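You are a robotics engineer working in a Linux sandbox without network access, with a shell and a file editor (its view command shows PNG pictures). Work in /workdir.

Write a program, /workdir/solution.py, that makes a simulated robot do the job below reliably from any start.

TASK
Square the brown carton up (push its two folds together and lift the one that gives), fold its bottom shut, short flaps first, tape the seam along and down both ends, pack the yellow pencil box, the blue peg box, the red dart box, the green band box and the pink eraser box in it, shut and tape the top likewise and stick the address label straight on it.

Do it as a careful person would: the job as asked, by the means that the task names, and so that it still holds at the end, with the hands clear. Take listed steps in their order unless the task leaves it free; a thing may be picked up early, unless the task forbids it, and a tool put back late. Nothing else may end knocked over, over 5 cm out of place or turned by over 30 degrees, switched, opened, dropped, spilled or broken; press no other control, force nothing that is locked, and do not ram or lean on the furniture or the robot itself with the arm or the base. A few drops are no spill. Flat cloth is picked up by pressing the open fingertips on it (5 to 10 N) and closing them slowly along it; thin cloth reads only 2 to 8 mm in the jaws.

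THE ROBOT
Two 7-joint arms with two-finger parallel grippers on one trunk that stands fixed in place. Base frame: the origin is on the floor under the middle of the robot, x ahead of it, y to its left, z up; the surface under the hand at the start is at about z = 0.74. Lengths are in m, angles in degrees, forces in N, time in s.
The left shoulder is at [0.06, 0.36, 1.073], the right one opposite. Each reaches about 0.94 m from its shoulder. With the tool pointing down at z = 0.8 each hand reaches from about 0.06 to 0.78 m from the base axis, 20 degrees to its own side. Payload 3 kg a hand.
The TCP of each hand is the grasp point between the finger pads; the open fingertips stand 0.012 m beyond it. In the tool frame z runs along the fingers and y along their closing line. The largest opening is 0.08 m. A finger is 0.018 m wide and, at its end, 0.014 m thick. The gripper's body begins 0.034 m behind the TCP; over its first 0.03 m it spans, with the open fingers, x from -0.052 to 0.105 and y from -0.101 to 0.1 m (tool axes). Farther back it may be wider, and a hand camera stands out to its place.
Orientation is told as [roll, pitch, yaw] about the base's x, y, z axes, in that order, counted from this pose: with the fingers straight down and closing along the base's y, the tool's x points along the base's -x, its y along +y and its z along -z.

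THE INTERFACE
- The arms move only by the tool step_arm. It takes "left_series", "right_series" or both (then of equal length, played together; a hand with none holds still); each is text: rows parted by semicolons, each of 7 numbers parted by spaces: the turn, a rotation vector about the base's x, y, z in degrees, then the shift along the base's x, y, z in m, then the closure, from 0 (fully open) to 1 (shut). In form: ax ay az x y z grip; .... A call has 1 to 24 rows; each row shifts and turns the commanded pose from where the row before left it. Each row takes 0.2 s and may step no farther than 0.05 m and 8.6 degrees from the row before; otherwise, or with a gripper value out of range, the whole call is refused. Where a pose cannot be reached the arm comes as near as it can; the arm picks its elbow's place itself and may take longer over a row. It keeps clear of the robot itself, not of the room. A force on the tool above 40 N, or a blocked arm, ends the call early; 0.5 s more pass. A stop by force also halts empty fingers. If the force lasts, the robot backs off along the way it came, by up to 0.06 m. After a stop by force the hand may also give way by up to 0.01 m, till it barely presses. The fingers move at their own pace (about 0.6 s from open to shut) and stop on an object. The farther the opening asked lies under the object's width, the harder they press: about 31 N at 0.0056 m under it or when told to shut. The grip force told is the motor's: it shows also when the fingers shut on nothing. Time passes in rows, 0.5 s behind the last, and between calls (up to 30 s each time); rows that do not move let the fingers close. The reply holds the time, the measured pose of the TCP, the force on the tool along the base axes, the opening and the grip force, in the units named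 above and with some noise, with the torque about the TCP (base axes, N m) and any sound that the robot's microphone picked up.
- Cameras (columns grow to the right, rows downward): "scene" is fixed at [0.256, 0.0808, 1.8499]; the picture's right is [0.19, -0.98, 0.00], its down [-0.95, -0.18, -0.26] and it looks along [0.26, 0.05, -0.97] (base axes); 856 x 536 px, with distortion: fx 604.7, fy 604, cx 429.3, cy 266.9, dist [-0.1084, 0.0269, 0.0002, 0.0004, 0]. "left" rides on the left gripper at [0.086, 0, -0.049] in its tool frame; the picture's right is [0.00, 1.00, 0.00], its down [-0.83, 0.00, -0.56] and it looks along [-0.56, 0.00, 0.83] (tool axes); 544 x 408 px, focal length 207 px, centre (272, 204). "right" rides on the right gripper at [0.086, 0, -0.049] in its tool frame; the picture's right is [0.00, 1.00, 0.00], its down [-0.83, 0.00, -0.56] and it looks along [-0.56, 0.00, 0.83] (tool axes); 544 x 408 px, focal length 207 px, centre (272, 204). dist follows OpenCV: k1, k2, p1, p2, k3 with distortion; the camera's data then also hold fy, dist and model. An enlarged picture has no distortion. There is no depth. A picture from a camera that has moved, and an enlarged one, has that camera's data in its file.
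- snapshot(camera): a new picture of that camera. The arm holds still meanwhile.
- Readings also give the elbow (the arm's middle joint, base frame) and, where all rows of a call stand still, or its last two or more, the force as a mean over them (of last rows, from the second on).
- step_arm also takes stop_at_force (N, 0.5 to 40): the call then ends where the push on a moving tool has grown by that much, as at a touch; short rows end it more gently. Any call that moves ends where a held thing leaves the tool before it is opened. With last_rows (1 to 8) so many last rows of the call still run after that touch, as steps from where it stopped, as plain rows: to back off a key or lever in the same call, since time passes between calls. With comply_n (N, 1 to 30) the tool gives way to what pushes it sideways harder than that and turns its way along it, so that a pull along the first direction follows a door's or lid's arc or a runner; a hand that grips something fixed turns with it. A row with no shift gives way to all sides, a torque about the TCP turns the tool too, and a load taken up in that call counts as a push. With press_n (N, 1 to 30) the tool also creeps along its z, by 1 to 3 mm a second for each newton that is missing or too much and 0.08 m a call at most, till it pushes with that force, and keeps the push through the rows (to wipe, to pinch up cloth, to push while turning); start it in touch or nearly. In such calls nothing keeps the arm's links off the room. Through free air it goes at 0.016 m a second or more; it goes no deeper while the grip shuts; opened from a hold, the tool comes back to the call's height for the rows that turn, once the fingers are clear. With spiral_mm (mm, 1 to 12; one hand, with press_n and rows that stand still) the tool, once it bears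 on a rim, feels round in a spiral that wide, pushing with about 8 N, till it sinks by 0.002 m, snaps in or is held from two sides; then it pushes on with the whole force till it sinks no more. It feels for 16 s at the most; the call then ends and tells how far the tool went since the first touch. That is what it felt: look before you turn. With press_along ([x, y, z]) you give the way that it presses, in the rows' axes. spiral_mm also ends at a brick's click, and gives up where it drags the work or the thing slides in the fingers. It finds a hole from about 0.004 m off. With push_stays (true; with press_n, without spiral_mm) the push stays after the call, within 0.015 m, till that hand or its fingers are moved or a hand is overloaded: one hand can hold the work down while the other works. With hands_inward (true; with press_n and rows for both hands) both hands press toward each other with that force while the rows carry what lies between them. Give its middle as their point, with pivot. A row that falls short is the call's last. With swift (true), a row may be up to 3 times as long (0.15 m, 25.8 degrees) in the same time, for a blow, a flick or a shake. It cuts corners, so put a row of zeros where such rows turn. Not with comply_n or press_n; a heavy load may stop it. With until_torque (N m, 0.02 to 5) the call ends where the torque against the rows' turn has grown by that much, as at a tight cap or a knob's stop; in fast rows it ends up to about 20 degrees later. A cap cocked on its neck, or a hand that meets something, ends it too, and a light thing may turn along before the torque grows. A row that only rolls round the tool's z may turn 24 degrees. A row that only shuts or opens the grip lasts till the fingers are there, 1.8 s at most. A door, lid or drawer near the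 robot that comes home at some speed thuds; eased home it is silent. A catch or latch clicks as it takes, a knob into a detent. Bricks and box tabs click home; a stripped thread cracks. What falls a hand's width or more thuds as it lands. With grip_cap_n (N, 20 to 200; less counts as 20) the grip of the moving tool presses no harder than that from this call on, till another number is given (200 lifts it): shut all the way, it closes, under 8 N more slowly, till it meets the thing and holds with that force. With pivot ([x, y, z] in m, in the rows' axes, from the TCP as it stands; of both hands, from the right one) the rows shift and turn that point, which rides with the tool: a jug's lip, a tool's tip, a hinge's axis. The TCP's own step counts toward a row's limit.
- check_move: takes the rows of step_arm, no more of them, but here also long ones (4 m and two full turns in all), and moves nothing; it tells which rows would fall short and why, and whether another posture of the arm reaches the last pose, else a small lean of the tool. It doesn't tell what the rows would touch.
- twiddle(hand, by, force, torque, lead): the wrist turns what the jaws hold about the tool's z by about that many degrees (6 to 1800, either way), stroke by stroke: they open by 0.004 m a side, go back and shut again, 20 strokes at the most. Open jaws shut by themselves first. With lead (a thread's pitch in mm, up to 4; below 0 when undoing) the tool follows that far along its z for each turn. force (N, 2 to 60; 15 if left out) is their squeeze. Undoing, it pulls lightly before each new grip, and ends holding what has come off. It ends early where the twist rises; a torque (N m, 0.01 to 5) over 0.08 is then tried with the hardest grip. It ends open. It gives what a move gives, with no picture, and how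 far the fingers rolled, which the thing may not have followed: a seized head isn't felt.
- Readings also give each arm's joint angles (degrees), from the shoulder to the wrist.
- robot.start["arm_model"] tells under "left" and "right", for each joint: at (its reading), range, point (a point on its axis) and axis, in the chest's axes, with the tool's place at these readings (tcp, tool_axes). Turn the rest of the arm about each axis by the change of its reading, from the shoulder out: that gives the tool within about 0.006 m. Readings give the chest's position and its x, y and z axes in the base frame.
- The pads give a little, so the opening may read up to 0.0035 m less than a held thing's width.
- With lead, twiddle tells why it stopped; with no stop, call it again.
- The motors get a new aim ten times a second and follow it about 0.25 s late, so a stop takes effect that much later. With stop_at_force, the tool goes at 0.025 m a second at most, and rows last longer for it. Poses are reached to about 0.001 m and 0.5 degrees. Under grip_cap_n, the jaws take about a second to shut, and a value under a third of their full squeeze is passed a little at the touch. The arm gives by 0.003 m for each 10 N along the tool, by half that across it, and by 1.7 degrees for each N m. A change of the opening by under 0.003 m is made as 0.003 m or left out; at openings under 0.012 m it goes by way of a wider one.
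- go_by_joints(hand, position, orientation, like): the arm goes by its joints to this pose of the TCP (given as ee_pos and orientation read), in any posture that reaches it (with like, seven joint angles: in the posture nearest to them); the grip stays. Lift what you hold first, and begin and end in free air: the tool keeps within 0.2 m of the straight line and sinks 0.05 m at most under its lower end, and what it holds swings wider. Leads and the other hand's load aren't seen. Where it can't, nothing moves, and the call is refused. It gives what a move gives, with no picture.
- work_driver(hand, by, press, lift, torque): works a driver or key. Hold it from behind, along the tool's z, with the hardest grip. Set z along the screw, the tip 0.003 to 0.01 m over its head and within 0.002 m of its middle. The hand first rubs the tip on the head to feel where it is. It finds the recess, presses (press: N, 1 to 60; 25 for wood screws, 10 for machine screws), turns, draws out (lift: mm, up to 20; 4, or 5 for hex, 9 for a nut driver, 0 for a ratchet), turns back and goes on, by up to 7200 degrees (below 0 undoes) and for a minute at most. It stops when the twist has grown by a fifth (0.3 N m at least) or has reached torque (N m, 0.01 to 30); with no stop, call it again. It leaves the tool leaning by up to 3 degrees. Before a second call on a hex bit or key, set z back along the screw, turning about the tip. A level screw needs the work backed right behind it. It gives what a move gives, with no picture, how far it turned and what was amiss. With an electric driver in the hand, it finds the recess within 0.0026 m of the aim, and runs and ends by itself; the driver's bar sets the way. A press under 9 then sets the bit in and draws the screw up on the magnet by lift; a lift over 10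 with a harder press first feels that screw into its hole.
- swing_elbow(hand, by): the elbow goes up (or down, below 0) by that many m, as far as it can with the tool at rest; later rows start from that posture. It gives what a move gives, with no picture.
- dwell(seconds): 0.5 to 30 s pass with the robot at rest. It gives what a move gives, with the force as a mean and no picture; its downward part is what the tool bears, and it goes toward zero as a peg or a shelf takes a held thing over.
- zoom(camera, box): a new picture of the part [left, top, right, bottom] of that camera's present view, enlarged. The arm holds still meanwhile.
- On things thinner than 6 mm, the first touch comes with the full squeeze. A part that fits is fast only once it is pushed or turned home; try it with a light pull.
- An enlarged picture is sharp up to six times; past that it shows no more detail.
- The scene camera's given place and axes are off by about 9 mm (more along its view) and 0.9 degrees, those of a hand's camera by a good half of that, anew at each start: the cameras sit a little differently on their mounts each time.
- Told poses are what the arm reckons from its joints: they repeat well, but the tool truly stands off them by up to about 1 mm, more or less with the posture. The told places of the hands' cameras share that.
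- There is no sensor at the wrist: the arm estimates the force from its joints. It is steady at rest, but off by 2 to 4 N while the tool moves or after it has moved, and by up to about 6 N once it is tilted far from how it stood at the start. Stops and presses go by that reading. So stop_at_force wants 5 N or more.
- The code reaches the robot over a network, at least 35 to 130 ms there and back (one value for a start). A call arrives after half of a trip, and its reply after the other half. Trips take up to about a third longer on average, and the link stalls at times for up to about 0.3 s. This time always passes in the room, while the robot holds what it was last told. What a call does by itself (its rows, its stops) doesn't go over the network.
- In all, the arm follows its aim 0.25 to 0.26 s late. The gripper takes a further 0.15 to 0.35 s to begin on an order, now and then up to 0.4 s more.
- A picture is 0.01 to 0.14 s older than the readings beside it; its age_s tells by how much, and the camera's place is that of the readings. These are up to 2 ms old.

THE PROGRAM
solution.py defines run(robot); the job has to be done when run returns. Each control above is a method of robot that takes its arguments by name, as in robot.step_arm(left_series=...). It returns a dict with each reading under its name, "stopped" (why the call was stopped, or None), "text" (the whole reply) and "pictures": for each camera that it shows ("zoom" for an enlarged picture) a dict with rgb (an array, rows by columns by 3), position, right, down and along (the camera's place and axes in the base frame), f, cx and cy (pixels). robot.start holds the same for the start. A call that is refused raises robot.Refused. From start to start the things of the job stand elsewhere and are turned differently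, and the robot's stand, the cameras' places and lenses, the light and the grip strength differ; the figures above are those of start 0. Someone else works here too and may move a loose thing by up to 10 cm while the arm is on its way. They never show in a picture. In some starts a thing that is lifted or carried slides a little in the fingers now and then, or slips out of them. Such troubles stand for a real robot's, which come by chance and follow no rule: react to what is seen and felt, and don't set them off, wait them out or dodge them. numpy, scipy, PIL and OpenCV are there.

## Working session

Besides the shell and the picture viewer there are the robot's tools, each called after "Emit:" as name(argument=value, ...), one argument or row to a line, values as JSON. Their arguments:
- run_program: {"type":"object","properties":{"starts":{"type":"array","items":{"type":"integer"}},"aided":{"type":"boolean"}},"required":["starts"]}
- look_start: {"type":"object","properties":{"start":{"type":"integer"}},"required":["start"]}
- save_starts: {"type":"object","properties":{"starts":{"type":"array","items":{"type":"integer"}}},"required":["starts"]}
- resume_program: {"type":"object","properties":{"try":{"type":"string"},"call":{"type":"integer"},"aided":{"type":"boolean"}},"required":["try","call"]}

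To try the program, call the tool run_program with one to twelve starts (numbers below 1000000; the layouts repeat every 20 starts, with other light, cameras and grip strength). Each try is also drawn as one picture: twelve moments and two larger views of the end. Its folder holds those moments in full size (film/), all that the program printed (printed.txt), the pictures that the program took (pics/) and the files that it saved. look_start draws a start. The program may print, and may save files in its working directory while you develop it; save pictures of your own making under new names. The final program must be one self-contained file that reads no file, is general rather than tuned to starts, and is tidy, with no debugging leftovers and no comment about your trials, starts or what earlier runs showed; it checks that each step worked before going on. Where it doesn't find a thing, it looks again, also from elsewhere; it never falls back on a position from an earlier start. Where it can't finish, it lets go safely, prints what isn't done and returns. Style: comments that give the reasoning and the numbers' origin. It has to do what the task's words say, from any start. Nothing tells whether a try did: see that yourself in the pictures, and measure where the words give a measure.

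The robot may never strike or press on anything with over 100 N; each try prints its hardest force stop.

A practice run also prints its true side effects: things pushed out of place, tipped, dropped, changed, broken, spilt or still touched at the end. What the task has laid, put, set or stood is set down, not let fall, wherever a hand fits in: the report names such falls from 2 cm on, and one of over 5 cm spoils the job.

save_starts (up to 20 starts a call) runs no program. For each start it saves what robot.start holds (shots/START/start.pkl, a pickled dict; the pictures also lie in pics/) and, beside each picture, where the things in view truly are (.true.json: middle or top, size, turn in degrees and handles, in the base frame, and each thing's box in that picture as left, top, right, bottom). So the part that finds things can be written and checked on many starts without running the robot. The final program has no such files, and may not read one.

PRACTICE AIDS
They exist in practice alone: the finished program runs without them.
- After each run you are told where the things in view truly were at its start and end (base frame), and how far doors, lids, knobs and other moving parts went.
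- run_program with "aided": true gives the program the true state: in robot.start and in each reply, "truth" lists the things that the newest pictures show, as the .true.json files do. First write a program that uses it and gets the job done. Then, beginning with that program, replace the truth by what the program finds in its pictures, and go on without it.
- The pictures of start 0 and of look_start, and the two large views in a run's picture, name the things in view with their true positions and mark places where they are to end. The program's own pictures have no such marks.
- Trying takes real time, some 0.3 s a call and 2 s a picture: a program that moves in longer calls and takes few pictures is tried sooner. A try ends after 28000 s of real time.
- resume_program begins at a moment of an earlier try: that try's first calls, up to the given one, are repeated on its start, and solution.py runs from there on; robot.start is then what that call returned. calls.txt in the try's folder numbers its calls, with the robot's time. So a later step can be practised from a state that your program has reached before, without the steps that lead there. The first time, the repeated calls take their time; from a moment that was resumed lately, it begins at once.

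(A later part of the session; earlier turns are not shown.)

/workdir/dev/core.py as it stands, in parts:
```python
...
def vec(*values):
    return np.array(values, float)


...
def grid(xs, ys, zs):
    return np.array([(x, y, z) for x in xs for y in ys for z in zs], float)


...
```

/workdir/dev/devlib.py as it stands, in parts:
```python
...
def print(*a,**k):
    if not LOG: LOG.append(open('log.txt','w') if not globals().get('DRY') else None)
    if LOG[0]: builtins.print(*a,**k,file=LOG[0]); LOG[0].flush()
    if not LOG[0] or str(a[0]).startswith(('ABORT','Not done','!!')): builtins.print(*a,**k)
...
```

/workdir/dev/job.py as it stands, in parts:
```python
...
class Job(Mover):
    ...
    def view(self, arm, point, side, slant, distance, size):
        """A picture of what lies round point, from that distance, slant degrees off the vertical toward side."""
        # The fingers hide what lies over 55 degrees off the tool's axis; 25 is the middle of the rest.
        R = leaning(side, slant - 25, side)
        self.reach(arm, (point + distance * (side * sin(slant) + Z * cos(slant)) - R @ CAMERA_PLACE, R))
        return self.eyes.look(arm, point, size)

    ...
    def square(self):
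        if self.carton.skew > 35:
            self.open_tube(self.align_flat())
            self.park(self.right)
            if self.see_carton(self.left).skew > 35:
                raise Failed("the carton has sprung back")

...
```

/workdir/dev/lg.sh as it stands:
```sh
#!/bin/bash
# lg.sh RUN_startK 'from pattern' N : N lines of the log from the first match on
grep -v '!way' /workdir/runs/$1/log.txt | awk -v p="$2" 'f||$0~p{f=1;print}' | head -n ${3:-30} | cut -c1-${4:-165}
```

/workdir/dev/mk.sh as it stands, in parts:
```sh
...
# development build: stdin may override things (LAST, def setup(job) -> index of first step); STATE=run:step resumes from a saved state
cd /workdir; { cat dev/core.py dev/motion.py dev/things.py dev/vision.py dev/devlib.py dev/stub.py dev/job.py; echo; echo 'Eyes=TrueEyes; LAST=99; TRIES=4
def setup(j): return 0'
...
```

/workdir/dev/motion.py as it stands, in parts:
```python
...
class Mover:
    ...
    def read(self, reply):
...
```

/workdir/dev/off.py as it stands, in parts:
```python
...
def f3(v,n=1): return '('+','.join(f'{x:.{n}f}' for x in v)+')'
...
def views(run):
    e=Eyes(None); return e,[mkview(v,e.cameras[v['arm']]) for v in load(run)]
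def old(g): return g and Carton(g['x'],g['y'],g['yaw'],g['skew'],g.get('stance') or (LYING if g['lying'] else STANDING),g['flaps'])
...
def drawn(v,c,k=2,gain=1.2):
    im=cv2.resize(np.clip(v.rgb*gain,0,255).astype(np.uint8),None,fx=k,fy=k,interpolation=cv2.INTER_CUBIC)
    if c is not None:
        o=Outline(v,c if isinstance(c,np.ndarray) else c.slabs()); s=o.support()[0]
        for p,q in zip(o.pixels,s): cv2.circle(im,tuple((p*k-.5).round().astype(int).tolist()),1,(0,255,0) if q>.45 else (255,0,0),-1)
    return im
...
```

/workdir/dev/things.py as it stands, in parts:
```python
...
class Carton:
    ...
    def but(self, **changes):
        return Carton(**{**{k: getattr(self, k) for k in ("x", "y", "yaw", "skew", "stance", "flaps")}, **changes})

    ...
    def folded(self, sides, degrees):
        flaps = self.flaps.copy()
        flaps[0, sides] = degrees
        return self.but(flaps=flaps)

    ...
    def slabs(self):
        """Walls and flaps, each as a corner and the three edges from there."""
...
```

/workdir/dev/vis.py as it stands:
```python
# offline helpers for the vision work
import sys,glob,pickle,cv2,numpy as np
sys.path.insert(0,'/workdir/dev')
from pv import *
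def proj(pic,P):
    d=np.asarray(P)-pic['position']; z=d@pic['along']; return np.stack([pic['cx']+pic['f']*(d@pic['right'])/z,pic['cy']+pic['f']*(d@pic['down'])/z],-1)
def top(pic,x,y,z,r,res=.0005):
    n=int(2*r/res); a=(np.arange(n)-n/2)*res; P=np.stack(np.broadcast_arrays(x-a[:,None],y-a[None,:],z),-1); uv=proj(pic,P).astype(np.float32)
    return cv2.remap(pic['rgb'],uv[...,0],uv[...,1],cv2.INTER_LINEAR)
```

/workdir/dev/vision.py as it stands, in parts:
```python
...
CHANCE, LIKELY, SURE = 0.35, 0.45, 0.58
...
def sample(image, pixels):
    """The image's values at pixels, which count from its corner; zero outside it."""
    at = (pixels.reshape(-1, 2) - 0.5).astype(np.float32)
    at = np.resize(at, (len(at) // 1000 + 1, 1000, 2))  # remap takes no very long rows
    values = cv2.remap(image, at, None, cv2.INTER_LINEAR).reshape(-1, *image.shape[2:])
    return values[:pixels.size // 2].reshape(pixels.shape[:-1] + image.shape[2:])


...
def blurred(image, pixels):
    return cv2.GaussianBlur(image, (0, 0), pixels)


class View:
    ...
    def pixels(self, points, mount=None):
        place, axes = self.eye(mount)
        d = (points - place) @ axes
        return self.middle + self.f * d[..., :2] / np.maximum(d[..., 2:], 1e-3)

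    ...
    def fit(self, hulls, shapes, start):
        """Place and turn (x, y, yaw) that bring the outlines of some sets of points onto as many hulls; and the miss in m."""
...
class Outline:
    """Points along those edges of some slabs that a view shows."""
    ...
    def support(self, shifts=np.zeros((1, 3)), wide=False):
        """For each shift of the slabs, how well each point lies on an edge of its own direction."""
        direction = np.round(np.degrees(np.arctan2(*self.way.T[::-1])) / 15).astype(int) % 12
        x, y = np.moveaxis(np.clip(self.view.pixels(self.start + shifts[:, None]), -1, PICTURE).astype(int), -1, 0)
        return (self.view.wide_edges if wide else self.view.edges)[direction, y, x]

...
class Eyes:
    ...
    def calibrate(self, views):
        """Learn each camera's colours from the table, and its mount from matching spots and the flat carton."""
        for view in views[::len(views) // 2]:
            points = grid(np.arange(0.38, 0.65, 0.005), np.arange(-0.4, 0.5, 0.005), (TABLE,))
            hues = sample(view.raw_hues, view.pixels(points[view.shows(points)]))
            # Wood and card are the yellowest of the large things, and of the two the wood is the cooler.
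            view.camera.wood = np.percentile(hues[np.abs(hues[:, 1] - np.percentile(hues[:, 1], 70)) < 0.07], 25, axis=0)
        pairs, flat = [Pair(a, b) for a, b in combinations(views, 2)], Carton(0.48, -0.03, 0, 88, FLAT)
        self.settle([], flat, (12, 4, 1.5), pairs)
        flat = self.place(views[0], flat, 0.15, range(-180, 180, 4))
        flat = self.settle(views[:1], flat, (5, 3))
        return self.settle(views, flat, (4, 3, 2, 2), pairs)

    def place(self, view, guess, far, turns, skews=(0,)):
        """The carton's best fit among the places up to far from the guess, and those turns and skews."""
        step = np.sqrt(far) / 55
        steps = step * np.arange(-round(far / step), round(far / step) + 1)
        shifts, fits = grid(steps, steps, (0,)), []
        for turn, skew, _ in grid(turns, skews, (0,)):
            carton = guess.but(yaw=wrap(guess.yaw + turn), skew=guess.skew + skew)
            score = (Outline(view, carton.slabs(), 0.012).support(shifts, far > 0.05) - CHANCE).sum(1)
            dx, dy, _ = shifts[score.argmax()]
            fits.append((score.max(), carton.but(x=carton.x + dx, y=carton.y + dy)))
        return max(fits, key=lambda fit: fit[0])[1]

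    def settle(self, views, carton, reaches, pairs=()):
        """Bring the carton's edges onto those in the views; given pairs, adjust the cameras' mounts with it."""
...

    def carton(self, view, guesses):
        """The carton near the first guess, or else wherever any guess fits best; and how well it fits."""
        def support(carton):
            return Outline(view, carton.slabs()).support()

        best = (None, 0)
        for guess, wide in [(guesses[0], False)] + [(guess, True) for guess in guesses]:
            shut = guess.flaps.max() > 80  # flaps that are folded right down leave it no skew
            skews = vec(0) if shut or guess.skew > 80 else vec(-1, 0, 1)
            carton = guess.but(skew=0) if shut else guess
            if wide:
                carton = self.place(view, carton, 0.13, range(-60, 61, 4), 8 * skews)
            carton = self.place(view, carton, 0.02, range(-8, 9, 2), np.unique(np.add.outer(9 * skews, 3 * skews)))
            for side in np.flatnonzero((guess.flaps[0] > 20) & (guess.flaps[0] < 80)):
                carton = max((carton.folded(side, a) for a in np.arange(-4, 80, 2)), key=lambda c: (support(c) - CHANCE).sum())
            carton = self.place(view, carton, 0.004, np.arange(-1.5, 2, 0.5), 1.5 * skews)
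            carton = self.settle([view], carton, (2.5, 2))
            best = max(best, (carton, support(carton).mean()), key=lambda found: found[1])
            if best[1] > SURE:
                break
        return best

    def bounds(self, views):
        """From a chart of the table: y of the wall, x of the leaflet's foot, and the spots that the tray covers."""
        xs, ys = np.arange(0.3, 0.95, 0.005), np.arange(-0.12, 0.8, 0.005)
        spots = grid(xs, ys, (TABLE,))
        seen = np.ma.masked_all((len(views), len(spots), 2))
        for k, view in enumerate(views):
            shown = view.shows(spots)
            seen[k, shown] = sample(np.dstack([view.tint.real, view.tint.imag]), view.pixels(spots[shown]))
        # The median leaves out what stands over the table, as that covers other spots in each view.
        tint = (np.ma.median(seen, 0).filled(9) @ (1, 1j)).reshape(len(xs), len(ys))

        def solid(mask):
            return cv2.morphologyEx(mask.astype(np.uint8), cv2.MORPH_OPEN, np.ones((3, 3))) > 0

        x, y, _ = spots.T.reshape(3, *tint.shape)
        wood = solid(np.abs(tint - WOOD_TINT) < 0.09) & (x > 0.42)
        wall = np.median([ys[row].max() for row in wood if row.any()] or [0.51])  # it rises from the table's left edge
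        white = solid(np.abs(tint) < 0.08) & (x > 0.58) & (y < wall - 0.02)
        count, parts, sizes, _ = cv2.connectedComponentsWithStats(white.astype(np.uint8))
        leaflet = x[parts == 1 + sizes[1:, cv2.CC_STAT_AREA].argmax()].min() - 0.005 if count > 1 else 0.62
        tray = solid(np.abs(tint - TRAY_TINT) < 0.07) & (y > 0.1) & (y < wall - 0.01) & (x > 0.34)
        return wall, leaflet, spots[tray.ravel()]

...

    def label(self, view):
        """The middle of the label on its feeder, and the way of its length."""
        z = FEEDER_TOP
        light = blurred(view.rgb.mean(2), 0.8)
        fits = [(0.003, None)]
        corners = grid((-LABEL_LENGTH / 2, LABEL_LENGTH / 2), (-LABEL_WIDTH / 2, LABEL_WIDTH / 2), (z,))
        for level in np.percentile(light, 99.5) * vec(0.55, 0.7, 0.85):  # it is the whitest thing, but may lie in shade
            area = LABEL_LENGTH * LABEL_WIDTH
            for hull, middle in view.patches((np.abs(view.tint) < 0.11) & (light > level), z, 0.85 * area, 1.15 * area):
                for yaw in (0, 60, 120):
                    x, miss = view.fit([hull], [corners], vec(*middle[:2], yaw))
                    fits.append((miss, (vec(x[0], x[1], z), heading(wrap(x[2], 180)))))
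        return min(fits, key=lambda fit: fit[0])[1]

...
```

View /workdir/pics/m.png

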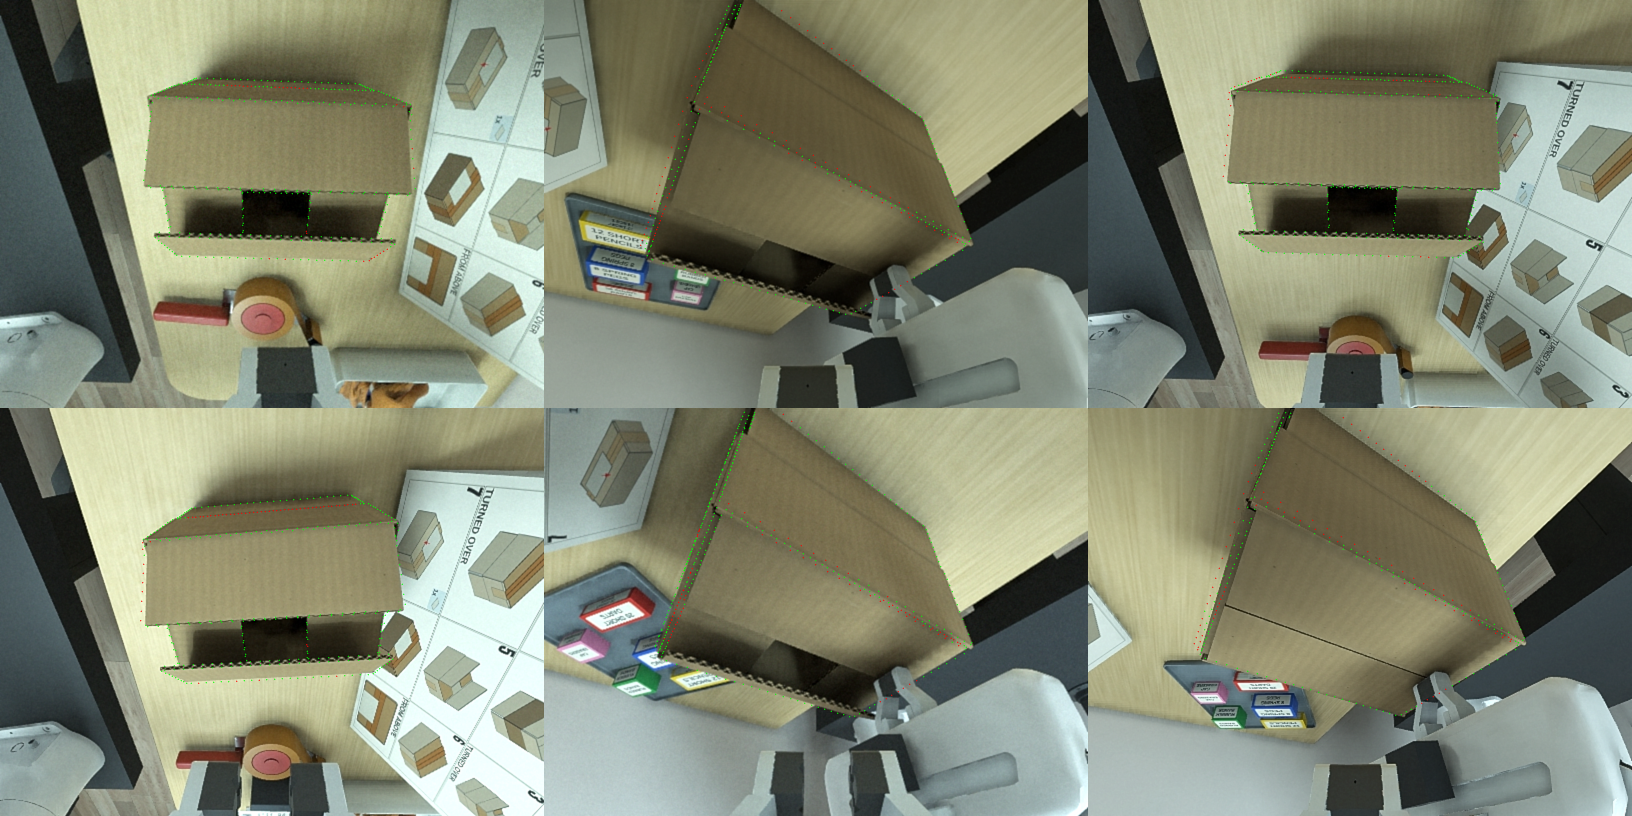

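```bash
cd /workdir; dev/lg.sh 084_start101 '^## 1' 22 150; dev/lg.sh 084_start104 '^\[push' 8 150
```

```text
## 1 square the carton t=56
   flat (0.488,-0.012) d(-1,0) yaw 22.1 skew 88.0 (-0,0,0,-0) q0.70 err (-0.7,0.4) -0.2 -0.0 
[drag] |L (488,-12,764) e(-0.3,0.0,4.3) F(-2.8,3.8,9.2) w80.1
[dragged] |L (489,37,764) e(0.1,-3.1,4.4) F(1.3,-4.5,10.9) w79.8
   flat (0.489,0.037) d(0,-3) yaw 1.1 skew 88.0 (-0,0,0,0) q0.71 err (-0.9,0.5) -0.0 0.0 
!! square the carton the arm was stopped: stopped in row 2 (left hand): the force on the tool passed its limit at 40 N (the readings are from after th
[] |L (484,226,754) e(0.0,0.0,0.0) F(1.8,0.1,-1.5) w56.1 |R (492,-150,754) e(0.0,0.0,0.0) F(1.3,1.5,0.4) w56.1
   q (11,26,9,144,38,9,73) (39,28,-10,138,19,15,101)
    {'back wall': 178.0} [[0.488, 0.107, 0.742], -89.0, 0]
   flat (0.489,0.037) d(0,-8) yaw 1.2 skew 88.0 (0,-0,0,-0) q0.72 err (-0.4,-0.1) 0.1 -0.0 
   flat (0.489,0.037) d(-0,0) yaw 1.1 skew 88.0 (0,0,0,-0) q0.72 err (-0.9,0.3) -0.0 -0.0 
[push] |L (486,217,755) e(0.5,8.7,0.7) F(1.3,24.7,1.6) w56.1 |R (493,-141,753) e(0.8,-9.5,-0.7) F(-1.3,-24.6,3.5) w56.1
[32] |L (486,213,819) e(0.7,3.7,0.4) F(0.6,11.2,-1.7) w56.1 |R (492,-143,783) e(0.5,-3.9,-1.6) F(0.3,-11.1,-2.4) w56.1
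[143] |L (489,95,938) e(1.1,5.8,2.9) F(2.4,11.8,3.1) w56.1 |R (492,-61,868) e(1.3,-6.0,-3.1) F(-1.5,-12.1,-7.1) w56.1
[back] |L (486,156,948) e(0.1,0.3,1.0) F(3.0,-0.5,1.3) w56.1 |R (490,-57,774) e(0.1,-1.1,-0.3) F(1.1,-1.2,3.4) w56.1
   lying (0.490,0.042) d(2,-2) yaw 1.1 skew 14.8 (-0,1,0,-0) q0.79 err (-0.2,0.0) 0.1 0.2 
## 2 stand it bottom up t=154
[pinch] |L (384,-20,884) e(0.3,0.2,0.1) F(1.9,1.7,-2.5) w3.3
[stood] |L (520,-17,964) e(-0.4,0.1,0.3) F(1.0,-0.6,0.9) w3.3
   standing (0.489,0.051) d(0,1) yaw 4.2 skew 14.3 (-0,0,0,-1) q0.75 err (0.2,0.2) -0.1 -0.1 
## 3 fold the bottom shut t=180
[short] |L (529,84,894) e(-0.4,-0.5,3.3) F(-3.7,-0.2,7.7) w0.0awk: warning: escape sequence `\[' treated as plain `['
awk: cmd. line:1: (FILENAME=- FNR=1) fatal: invalid regexp: unbalanced [: /^[push/
```

```bash
cd /workdir; cat > /tmp/tv.py <<'E'
exec(open('/workdir/dev/off.py').read())
e,V=views('084_start100'); v=V[17]
for n,c in v.rec['cams'].items(): vars(e.cameras[n]).update(c)
t,f=old(v.rec['answer']),old(v.rec['found'])
for c in (t,f,e.settle([v],t,(2.5,2))): s=Outline(v,c.slabs()).support(); print(c.x,c.y,c.yaw,c.skew,s.mean(),(s-CHANCE).sum())
cv2.imwrite('/workdir/pics/m.png',np.hstack([drawn(v,c,2,1.4)[:680,120:950] for c in (t,f)])[...,::-1])
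E
python3 /tmp/tv.py
```

```text
0.47050426246816557 0.06851720966103206 -4.312643504455317 0.11212484417820887 0.63907564 80.36303
0.4732206398736811 0.06543300619482348 -6.417389106587049 0.16447556662222565 0.5718207 66.768036
0.47015526667346624 0.06920735846168416 -4.587555665396118 0.10549579875408509 0.649394 90.117615
```

View /workdir/pics/m.png

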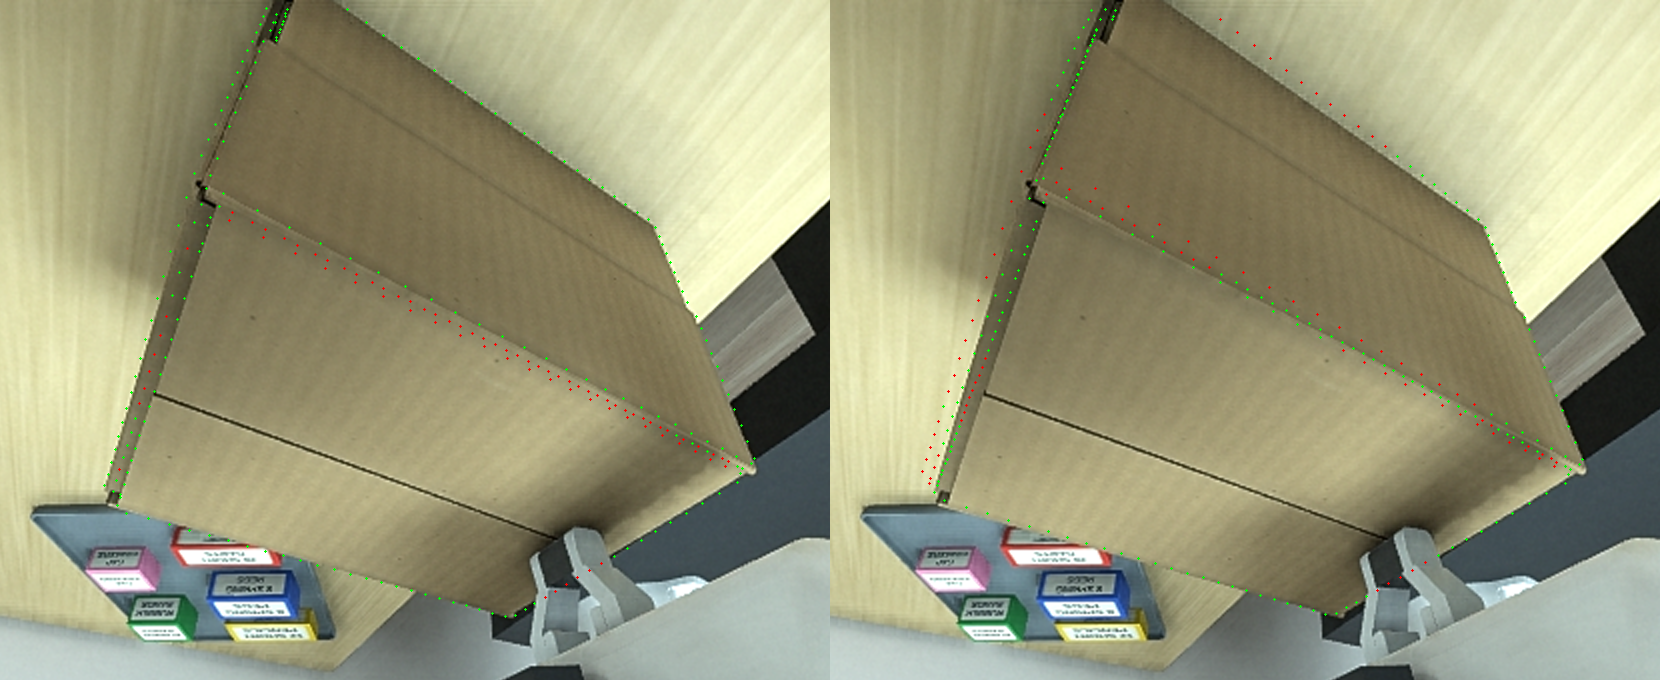

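```bash
cd /workdir; python3 - <<'E'
def sub(f,a,b):
    s=open(f).read(); assert s.count(a)==1,(f,a[:60]); open(f,'w').write(s.replace(a,b))
def between(f,a,b,new):
    s=open(f).read(); i=s.index(a); j=s.index(b,i) if b else len(s); open(f,'w').write(s[:i]+new+s[j:])
V='dev/vision.py'
between(V,'    def carton(self, view, guesses)','    def bounds','''    def carton(self, view, guesses):
        """The carton near the first guess, or else wherever any guess fits best; and how well it fits."""
        def score(carton):
            return (Outline(view, carton.slabs()).support() - CHANCE).sum()

        def refined(carton):
            return self.settle([view], self.place(view, carton, 0.004, (-0.5, 0, 0.5), 1.5 * skews)[0], (2.5, 2))

        best = (None, 0)
        for guess, wide in [(guesses[0], False)] + [(guess, True) for guess in guesses]:
            shut = guess.flaps.max() > 80  # flaps that are folded right down leave it no skew
            skews = vec(0) if shut or guess.skew > 80 else vec(-1, 0, 1)
            carton = guess.but(skew=0) if shut else guess
            if wide:
                carton = self.place(view, carton, 0.13, range(-60, 61, 4), 8 * skews)[0]
            rivals = self.place(view, carton, 0.02, np.arange(-7.5, 8, 1.5), np.unique(np.add.outer(9 * skews, 3 * skews)))[:3]
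            for side, angle in enumerate(guess.flaps[0]):
                if 20 < angle < 80 or angle > 80 and side > 1:  # a long flap that should be down may have sprung up
                    angles = [angle, *np.arange(-4, 72, 2)]
                    angle = max(angles, key=lambda a: score(rivals[0].folded(side, a)))
                    rivals = [rival.folded(side, angle) for rival in rivals]
            carton = max(map(refined, rivals), key=score)
            best = max(best, (carton, Outline(view, carton.slabs()).support().mean()), key=lambda found: found[1])
            if best[1] > SURE:
                break
        return best

''')
sub(V,'''"""The carton's best fit among the places up to far from the guess, and those turns and skews."""''','''"""For each turn and skew the carton's best place up to far from the guess, the best fits first."""''')
sub(V,'step = np.sqrt(far) / 55','step = far ** 0.6 / 45')
sub(V,'        return max(fits, key=lambda fit: fit[0])[1]\n','        return [carton for _, carton in sorted(fits, key=lambda fit: -fit[0])]\n')
sub(V,'range(-180, 180, 4))','range(-180, 180, 4))[0]')
E
cat > dev/tcart2.py <<'E'
exec(open('/workdir/dev/off.py').read())
E_=[]
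for run in sys.argv[1:]:
    e,V=views(run); t0=time.time(); n=0
    for i,v in enumerate(V):
        r=v.rec
        if r.get('kind')!='carton' or not r.get('answer'): continue
        for k,c in r['cams'].items(): vars(e.cameras[k]).update(c)
        g,t=old(r['guess']),old(r['answer'])
        if g.stance!=t.stance: continue
        o,q=e.carton(v,[g]); n+=1
        d=vec((o.x-t.x)*1e3,(o.y-t.y)*1e3,o.yaw-t.yaw,o.skew-t.skew,np.abs(o.flaps[0]-t.flaps[0]).max(),q); E_.append(d)
        if np.hypot(*d[:2])>3 or abs(d[2])>1 or d[4]>8 or q<.58 or 55<t.flaps[0,3]<80: print(run,i+1,r['arm'],r['step'][:15],f3(d,2),f3(o.flaps[0],0))
    print(run,n,f'{(time.time()-t0)/n:.1f}s each')
print('rms',f3(np.sqrt(np.mean(np.square(E_),0)),2))
E
(python3 dev/tcart2.py 084_start100 084_start103 084_start105 081_start13 > /tmp/a.txt & python3 dev/tcart2.py 084_start101 084_start102 084_start104 > /tmp/b.txt; wait); cat /tmp/a.txt /tmp/b.txt
```

```text
084_start100 18 right tape the bottom (1.54,-2.11,-2.10,-0.04,30.83,0.56) (90,90,90,59)
084_start100 55 right tape the top (2.00,-1.71,-1.67,0.25,30.46,0.52) (90,90,90,60)
084_start100 25 2.0s each
084_start103 17 right tape the bottom (-0.81,-3.22,-2.76,-0.24,31.46,0.59) (90,90,59,58)
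084_start103 22 left tape the bottom (101.43,-102.11,0.49,-0.01,44.20,0.48) (90,90,36,90)
084_start103 10 2.3s each
084_start105 11 left square the cart (-3.60,-0.87,0.60,-1.37,3.81,0.69) (-4,1,0,-1)
084_start105 18 right tape the bottom (1.64,-0.51,-0.61,0.37,56.26,0.66) (90,90,34,60)
084_start105 25 left tape the bottom (47.85,-70.30,-4.51,0.29,43.10,0.40) (90,90,90,90)
084_start105 11 2.5s each
081_start13 13 left square the cart (-0.63,2.95,0.32,-1.36,2.67,0.73) (-2,1,-0,-1)
081_start13 19 right tape the bottom (0.34,-1.53,-0.54,-0.02,33.53,0.56) (90,90,91,57)
081_start13 54 right tape the top (-0.23,-1.41,-0.58,-0.61,32.69,0.53) (90,90,90,57)
081_start13 24 2.0s each
rms (13.44,14.85,0.75,0.57,13.20,0.73)
084_start101 19 right tape the bottom (0.10,0.85,0.09,-0.59,33.94,0.56) (90,90,90,56)
084_start101 25 left tape the bottom (1.51,3.77,-0.01,-0.11,0.30,0.61) (90,90,90,90)
084_start101 57 right tape the top (-0.50,1.04,-0.26,-0.76,33.89,0.53) (90,90,90,56)
084_start101 63 left tape the top (1.76,3.66,-0.05,0.14,0.30,0.65) (90,90,90,90)
084_start101 68 left stick the label (1.57,3.74,0.03,0.18,0.20,0.63) (90,90,90,90)
084_start101 25 1.8s each
084_start102 26 left lay the carton  (-3.26,0.34,-0.15,0.22,2.51,0.81) (4,0,2,2)
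084_start102 19 1.7s each
084_start104 17 right tape the bottom (-2.45,1.06,-0.16,-0.44,32.19,0.57) (90,90,91,58)
084_start104 22 right tape the bottom (-1.59,0.67,-0.02,0.19,0.30,0.58) (90,90,90,90)
084_start104 15 2.8s each
rms (1.21,1.12,0.23,0.29,7.68,0.73)
```

```bash
cd /workdir; python3 - <<'E'
def sub(f,a,b):
    s=open(f).read(); assert s.count(a)==1,(f,a[:60]); open(f,'w').write(s.replace(a,b))
V='dev/vision.py'
sub(V,'''            for side, angle in enumerate(guess.flaps[0]):
                if 20 < angle < 80 or angle > 80 and side > 1:  # a long flap that should be down may have sprung up
                    angles = [angle, *np.arange(-4, 72, 2)]
                    angle = max(angles, key=lambda a: score(rivals[0].folded(side, a)))
                    rivals = [rival.folded(side, angle) for rival in rivals]
''','''            for side in np.flatnonzero((guess.flaps[0] > 20) & (guess.flaps[0] < 80)):
                angle = max(np.arange(-4, 80, 2), key=lambda a: score(rivals[0].folded(side, a)))
                rivals = [rival.folded(side, angle) for rival in rivals]
''')
sub(V,'    def label(self, view):','''    def gapes(self, view, carton):
        """Whether the dark inside shows through the middle of a top that should be shut."""
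        spots = carton.top + grid(np.arange(-0.06, 0.03, 0.003), np.arange(-0.06, 0.06, 0.003), (0,)) @ carton.axes.T
        light = sample(blurred(view.rgb.mean(2), 2), view.pixels(spots))
        self.dark = np.percentile(light, 3) / np.percentile(light, 75)  # DEV
        return np.percentile(light, 3) < 0.4 * np.percentile(light, 75)

    def label(self, view):''')
s=open('dev/tcart2.py').read().replace("o,q=e.carton(v,[g]); n+=1","o,q=e.carton(v,[g]); n+=1\n        if r['arm']=='right': e.gapes(v,o); print('   dark',f'{e.dark:.2f}',f3(t.flaps[0],0),f'{o.yaw-t.yaw:.1f}')")
open('dev/tcart2.py','w').write(s)
E
(python3 dev/tcart2.py 084_start100 084_start103 084_start105 081_start13 > /tmp/a.txt & python3 dev/tcart2.py 084_start101 084_start102 084_start104 > /tmp/b.txt; wait); cat /tmp/a.txt /tmp/b.txt | grep -v each
```

```text
   dark 0.72 (90,90,90,90) -0.3
   dark 0.72 (90,90,90,90) -0.3
   dark 0.09 (90,90,90,62) -0.1
084_start103 17 right tape the bottom (-1.98,0.46,-0.11,-0.27,27.60,0.62) (90,90,90,90)
084_start103 22 left tape the bottom (104.75,-100.67,1.37,0.05,44.20,0.50) (90,90,90,90)
084_start105 11 left square the cart (-3.60,-0.87,0.60,-1.37,3.81,0.69) (-4,1,0,-1)
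   dark 0.12 (90,90,90,62) -1.3
084_start105 18 right tape the bottom (1.24,-1.84,-1.33,-0.69,28.30,0.63) (90,90,90,90)
084_start105 25 left tape the bottom (47.85,-70.30,-4.51,0.29,43.10,0.40) (90,90,90,90)
081_start13 13 left square the cart (-0.63,2.95,0.32,-1.36,2.67,0.73) (-2,1,-0,-1)
   dark 0.74 (90,90,90,90) -0.4
   dark 0.77 (90,90,90,90) -0.6
081_start13 54 right tape the top (-0.12,-1.49,-0.56,-0.37,0.30,0.58) (90,90,90,90)
rms (13.80,14.70,0.63,0.56,8.90,0.73)
   dark 0.72 (90,90,90,90) -1.1
084_start101 19 right tape the bottom (0.40,-1.03,-1.15,-0.99,0.30,0.61) (90,90,90,90)
084_start101 25 left tape the bottom (1.51,3.77,-0.01,-0.11,0.30,0.61) (90,90,90,90)
   dark 0.72 (90,90,90,90) -0.3
084_start101 63 left tape the top (1.76,3.66,-0.05,0.14,0.30,0.65) (90,90,90,90)
084_start101 68 left stick the label (1.57,3.74,0.03,0.18,0.20,0.63) (90,90,90,90)
   dark 0.74 (90,90,90,90) -0.9
084_start102 26 left lay the carton  (-3.26,0.34,-0.15,0.22,2.51,0.81) (4,0,2,2)
   dark 0.73 (90,90,90,90) -0.3
084_start104 21 left tape the bottom (0.21,-1.58,0.01,-0.40,38.20,0.54) (90,90,90,90)
   dark 0.73 (90,90,90,90) -0.0
084_start104 22 right tape the bottom (-1.59,0.67,-0.02,0.19,0.30,0.58) (90,90,90,90)
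084_start104 28 left tape the bottom (-1.30,-1.26,0.17,0.01,38.10,0.55) (90,90,90,90)
   dark 0.73 (90,90,90,90) -0.2
084_start104 35 left tape the bottom (-1.56,-1.26,0.16,0.31,38.20,0.54) (90,90,90,90)
   dark 0.73 (90,90,90,90) -0.1
rms (1.22,1.16,0.28,0.26,8.73,0.72)
```

```bash
cd /workdir; dev/lg.sh 084_start104 '^## 4' 16 150; dev/lg.sh 084_start102 'pack the pink' 18 150; cat > /tmp/tv.py <<'E'
exec(open('/workdir/dev/off.py').read())
ims=[]
for run,ks in (('084_start104',(18,23,24)),('084_start102',(-13,-8,-7))):
    e,V=views(run)
    for k in ks:
        v=V[k-1 if k>0 else k]; ims.append(v.rgb.astype(np.uint8)); print(run,k,v.rec.get('kind'),{a:b for a,b in v.rec['truth'].get('red tape gun',{}).items() if a in('centre','yaw','tilt','size')} if k>0 else '')
cv2.imwrite('/workdir/pics/m.png',np.vstack([np.hstack(ims[i:i+3]) for i in (0,3)])[...,::-1])
E
python3 /tmp/tv.py
```

```text
## 4 tape the bottom t=198
[shut] |L (400,68,917) e(0.2,-0.8,4.1) F(-5.2,0.4,13.4) w0.0
   standing (0.472,0.069) d(-1,3) yaw -2.4 skew 0.3 (90,90,90,90) q0.64 err (-1.9,1.3) -0.3 -0.1 
    gun18 (0.463,-0.232,0.768) -3 
[gun 26.8] |R (463,-232,768) e(-0.4,0.0,-0.4) F(0.7,-0.3,1.0) w22.0
!! tape the bottom the tape gun has slipped out of the fingers
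[] |L (400,68,919) e(0.6,-0.4,6.0) F(-1.3,0.9,4.2) w0.0 |R (463,-233,918) e(0.0,0.0,0.0) F(0.8,-1.5,0.4) w0.0
   q (38,-4,3,153,-19,23,55) (21,-3,-4,146,4,44,17)
    {} [[0.477, 0.139, 0.856], 178.0, 90]
   standing (0.473,0.064) d(1,-4) yaw -1.7 skew 0.3 (85,85,53,45) q0.72 err (-0.1,-1.6) 0.0 -0.1 (-2,-2,1,-7)
[shut] |L (400,67,917) e(0.4,0.0,4.0) F(-0.4,2.0,10.3) w0.0
   standing (0.472,0.063) d(-2,-1) yaw -1.9 skew 0.1 (90,90,90,90) q0.59 err (-1.5,0.8) -0.4 -0.0 
    gun23 None true (0.323,-0.275,0.768)
    gun24 None 
    gun25 None 
    gun26 None 
## 11 pack the pink eraser box t=483
    pink48 (0.667,0.420,0.757) 79 err (-1.0,-0.3,0.0) -0.3
   0.0 0.0 0.0
    pink49 (0.667,0.421,0.757) 79 err (-0.8,0.9,0.0) -0.4
[pink eraser box] |L (667,420,765) e(0.1,-0.2,-0.2) F(-0.3,0.2,0.4) w38.4
!! pack the pink eraser box the pink eraser box has slipped out of the fingers
[] |L (540,114,966) e(0.0,0.0,0.0) F(-0.8,-1.1,2.2) w7.1 |R (449,-422,1080) e(-0.8,-1.9,0.1) F(0.6,-3.5,0.8) w55.8 thud
   q (36,6,-9,128,0,46,-68) (-11,-27,2,145,1,63,17)
    {} [[0.525, 0.121, 0.787], -3.0, 90]
   standing (0.520,0.050) d(-0,-0) yaw -3.2 skew -0.4 (1,1,0,0) q0.77 err (-1.4,0.0) -0.1 -0.4 
    pink51 None true (0.491,0.154,0.760)
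    pink52 None true (0.491,0.154,0.760)
    pink53 None true (0.491,0.154,0.760)
    pink54 None true (0.491,0.154,0.760)
    pink55 None true (0.491,0.154,0.760)
!! pack the pink eraser box the pink eraser box is not to be seen
[] |L (519,55,1098) e(0.4,-0.2,0.0) F(1.2,1.2,0.1) w80.0 |R (450,-420,1080) e(-0.1,-0.3,-0.1) F(1.7,-2.5,0.0) w71.9
   q (-58,-19,84,115,25,68,86) (-11,-27,2,145,1,63,17)
084_start104 18 gun {}
084_start104 23 gun {'centre': [0.35, -0.245, 0.781], 'size': [0.307, 0.125, 0.058], 'yaw': 22.0, 'tilt': 90}
084_start104 24 gun {}
084_start102 -13 pink eraser box 
084_start102 -8 pink eraser box 
084_start102 -7 pink eraser box 
```

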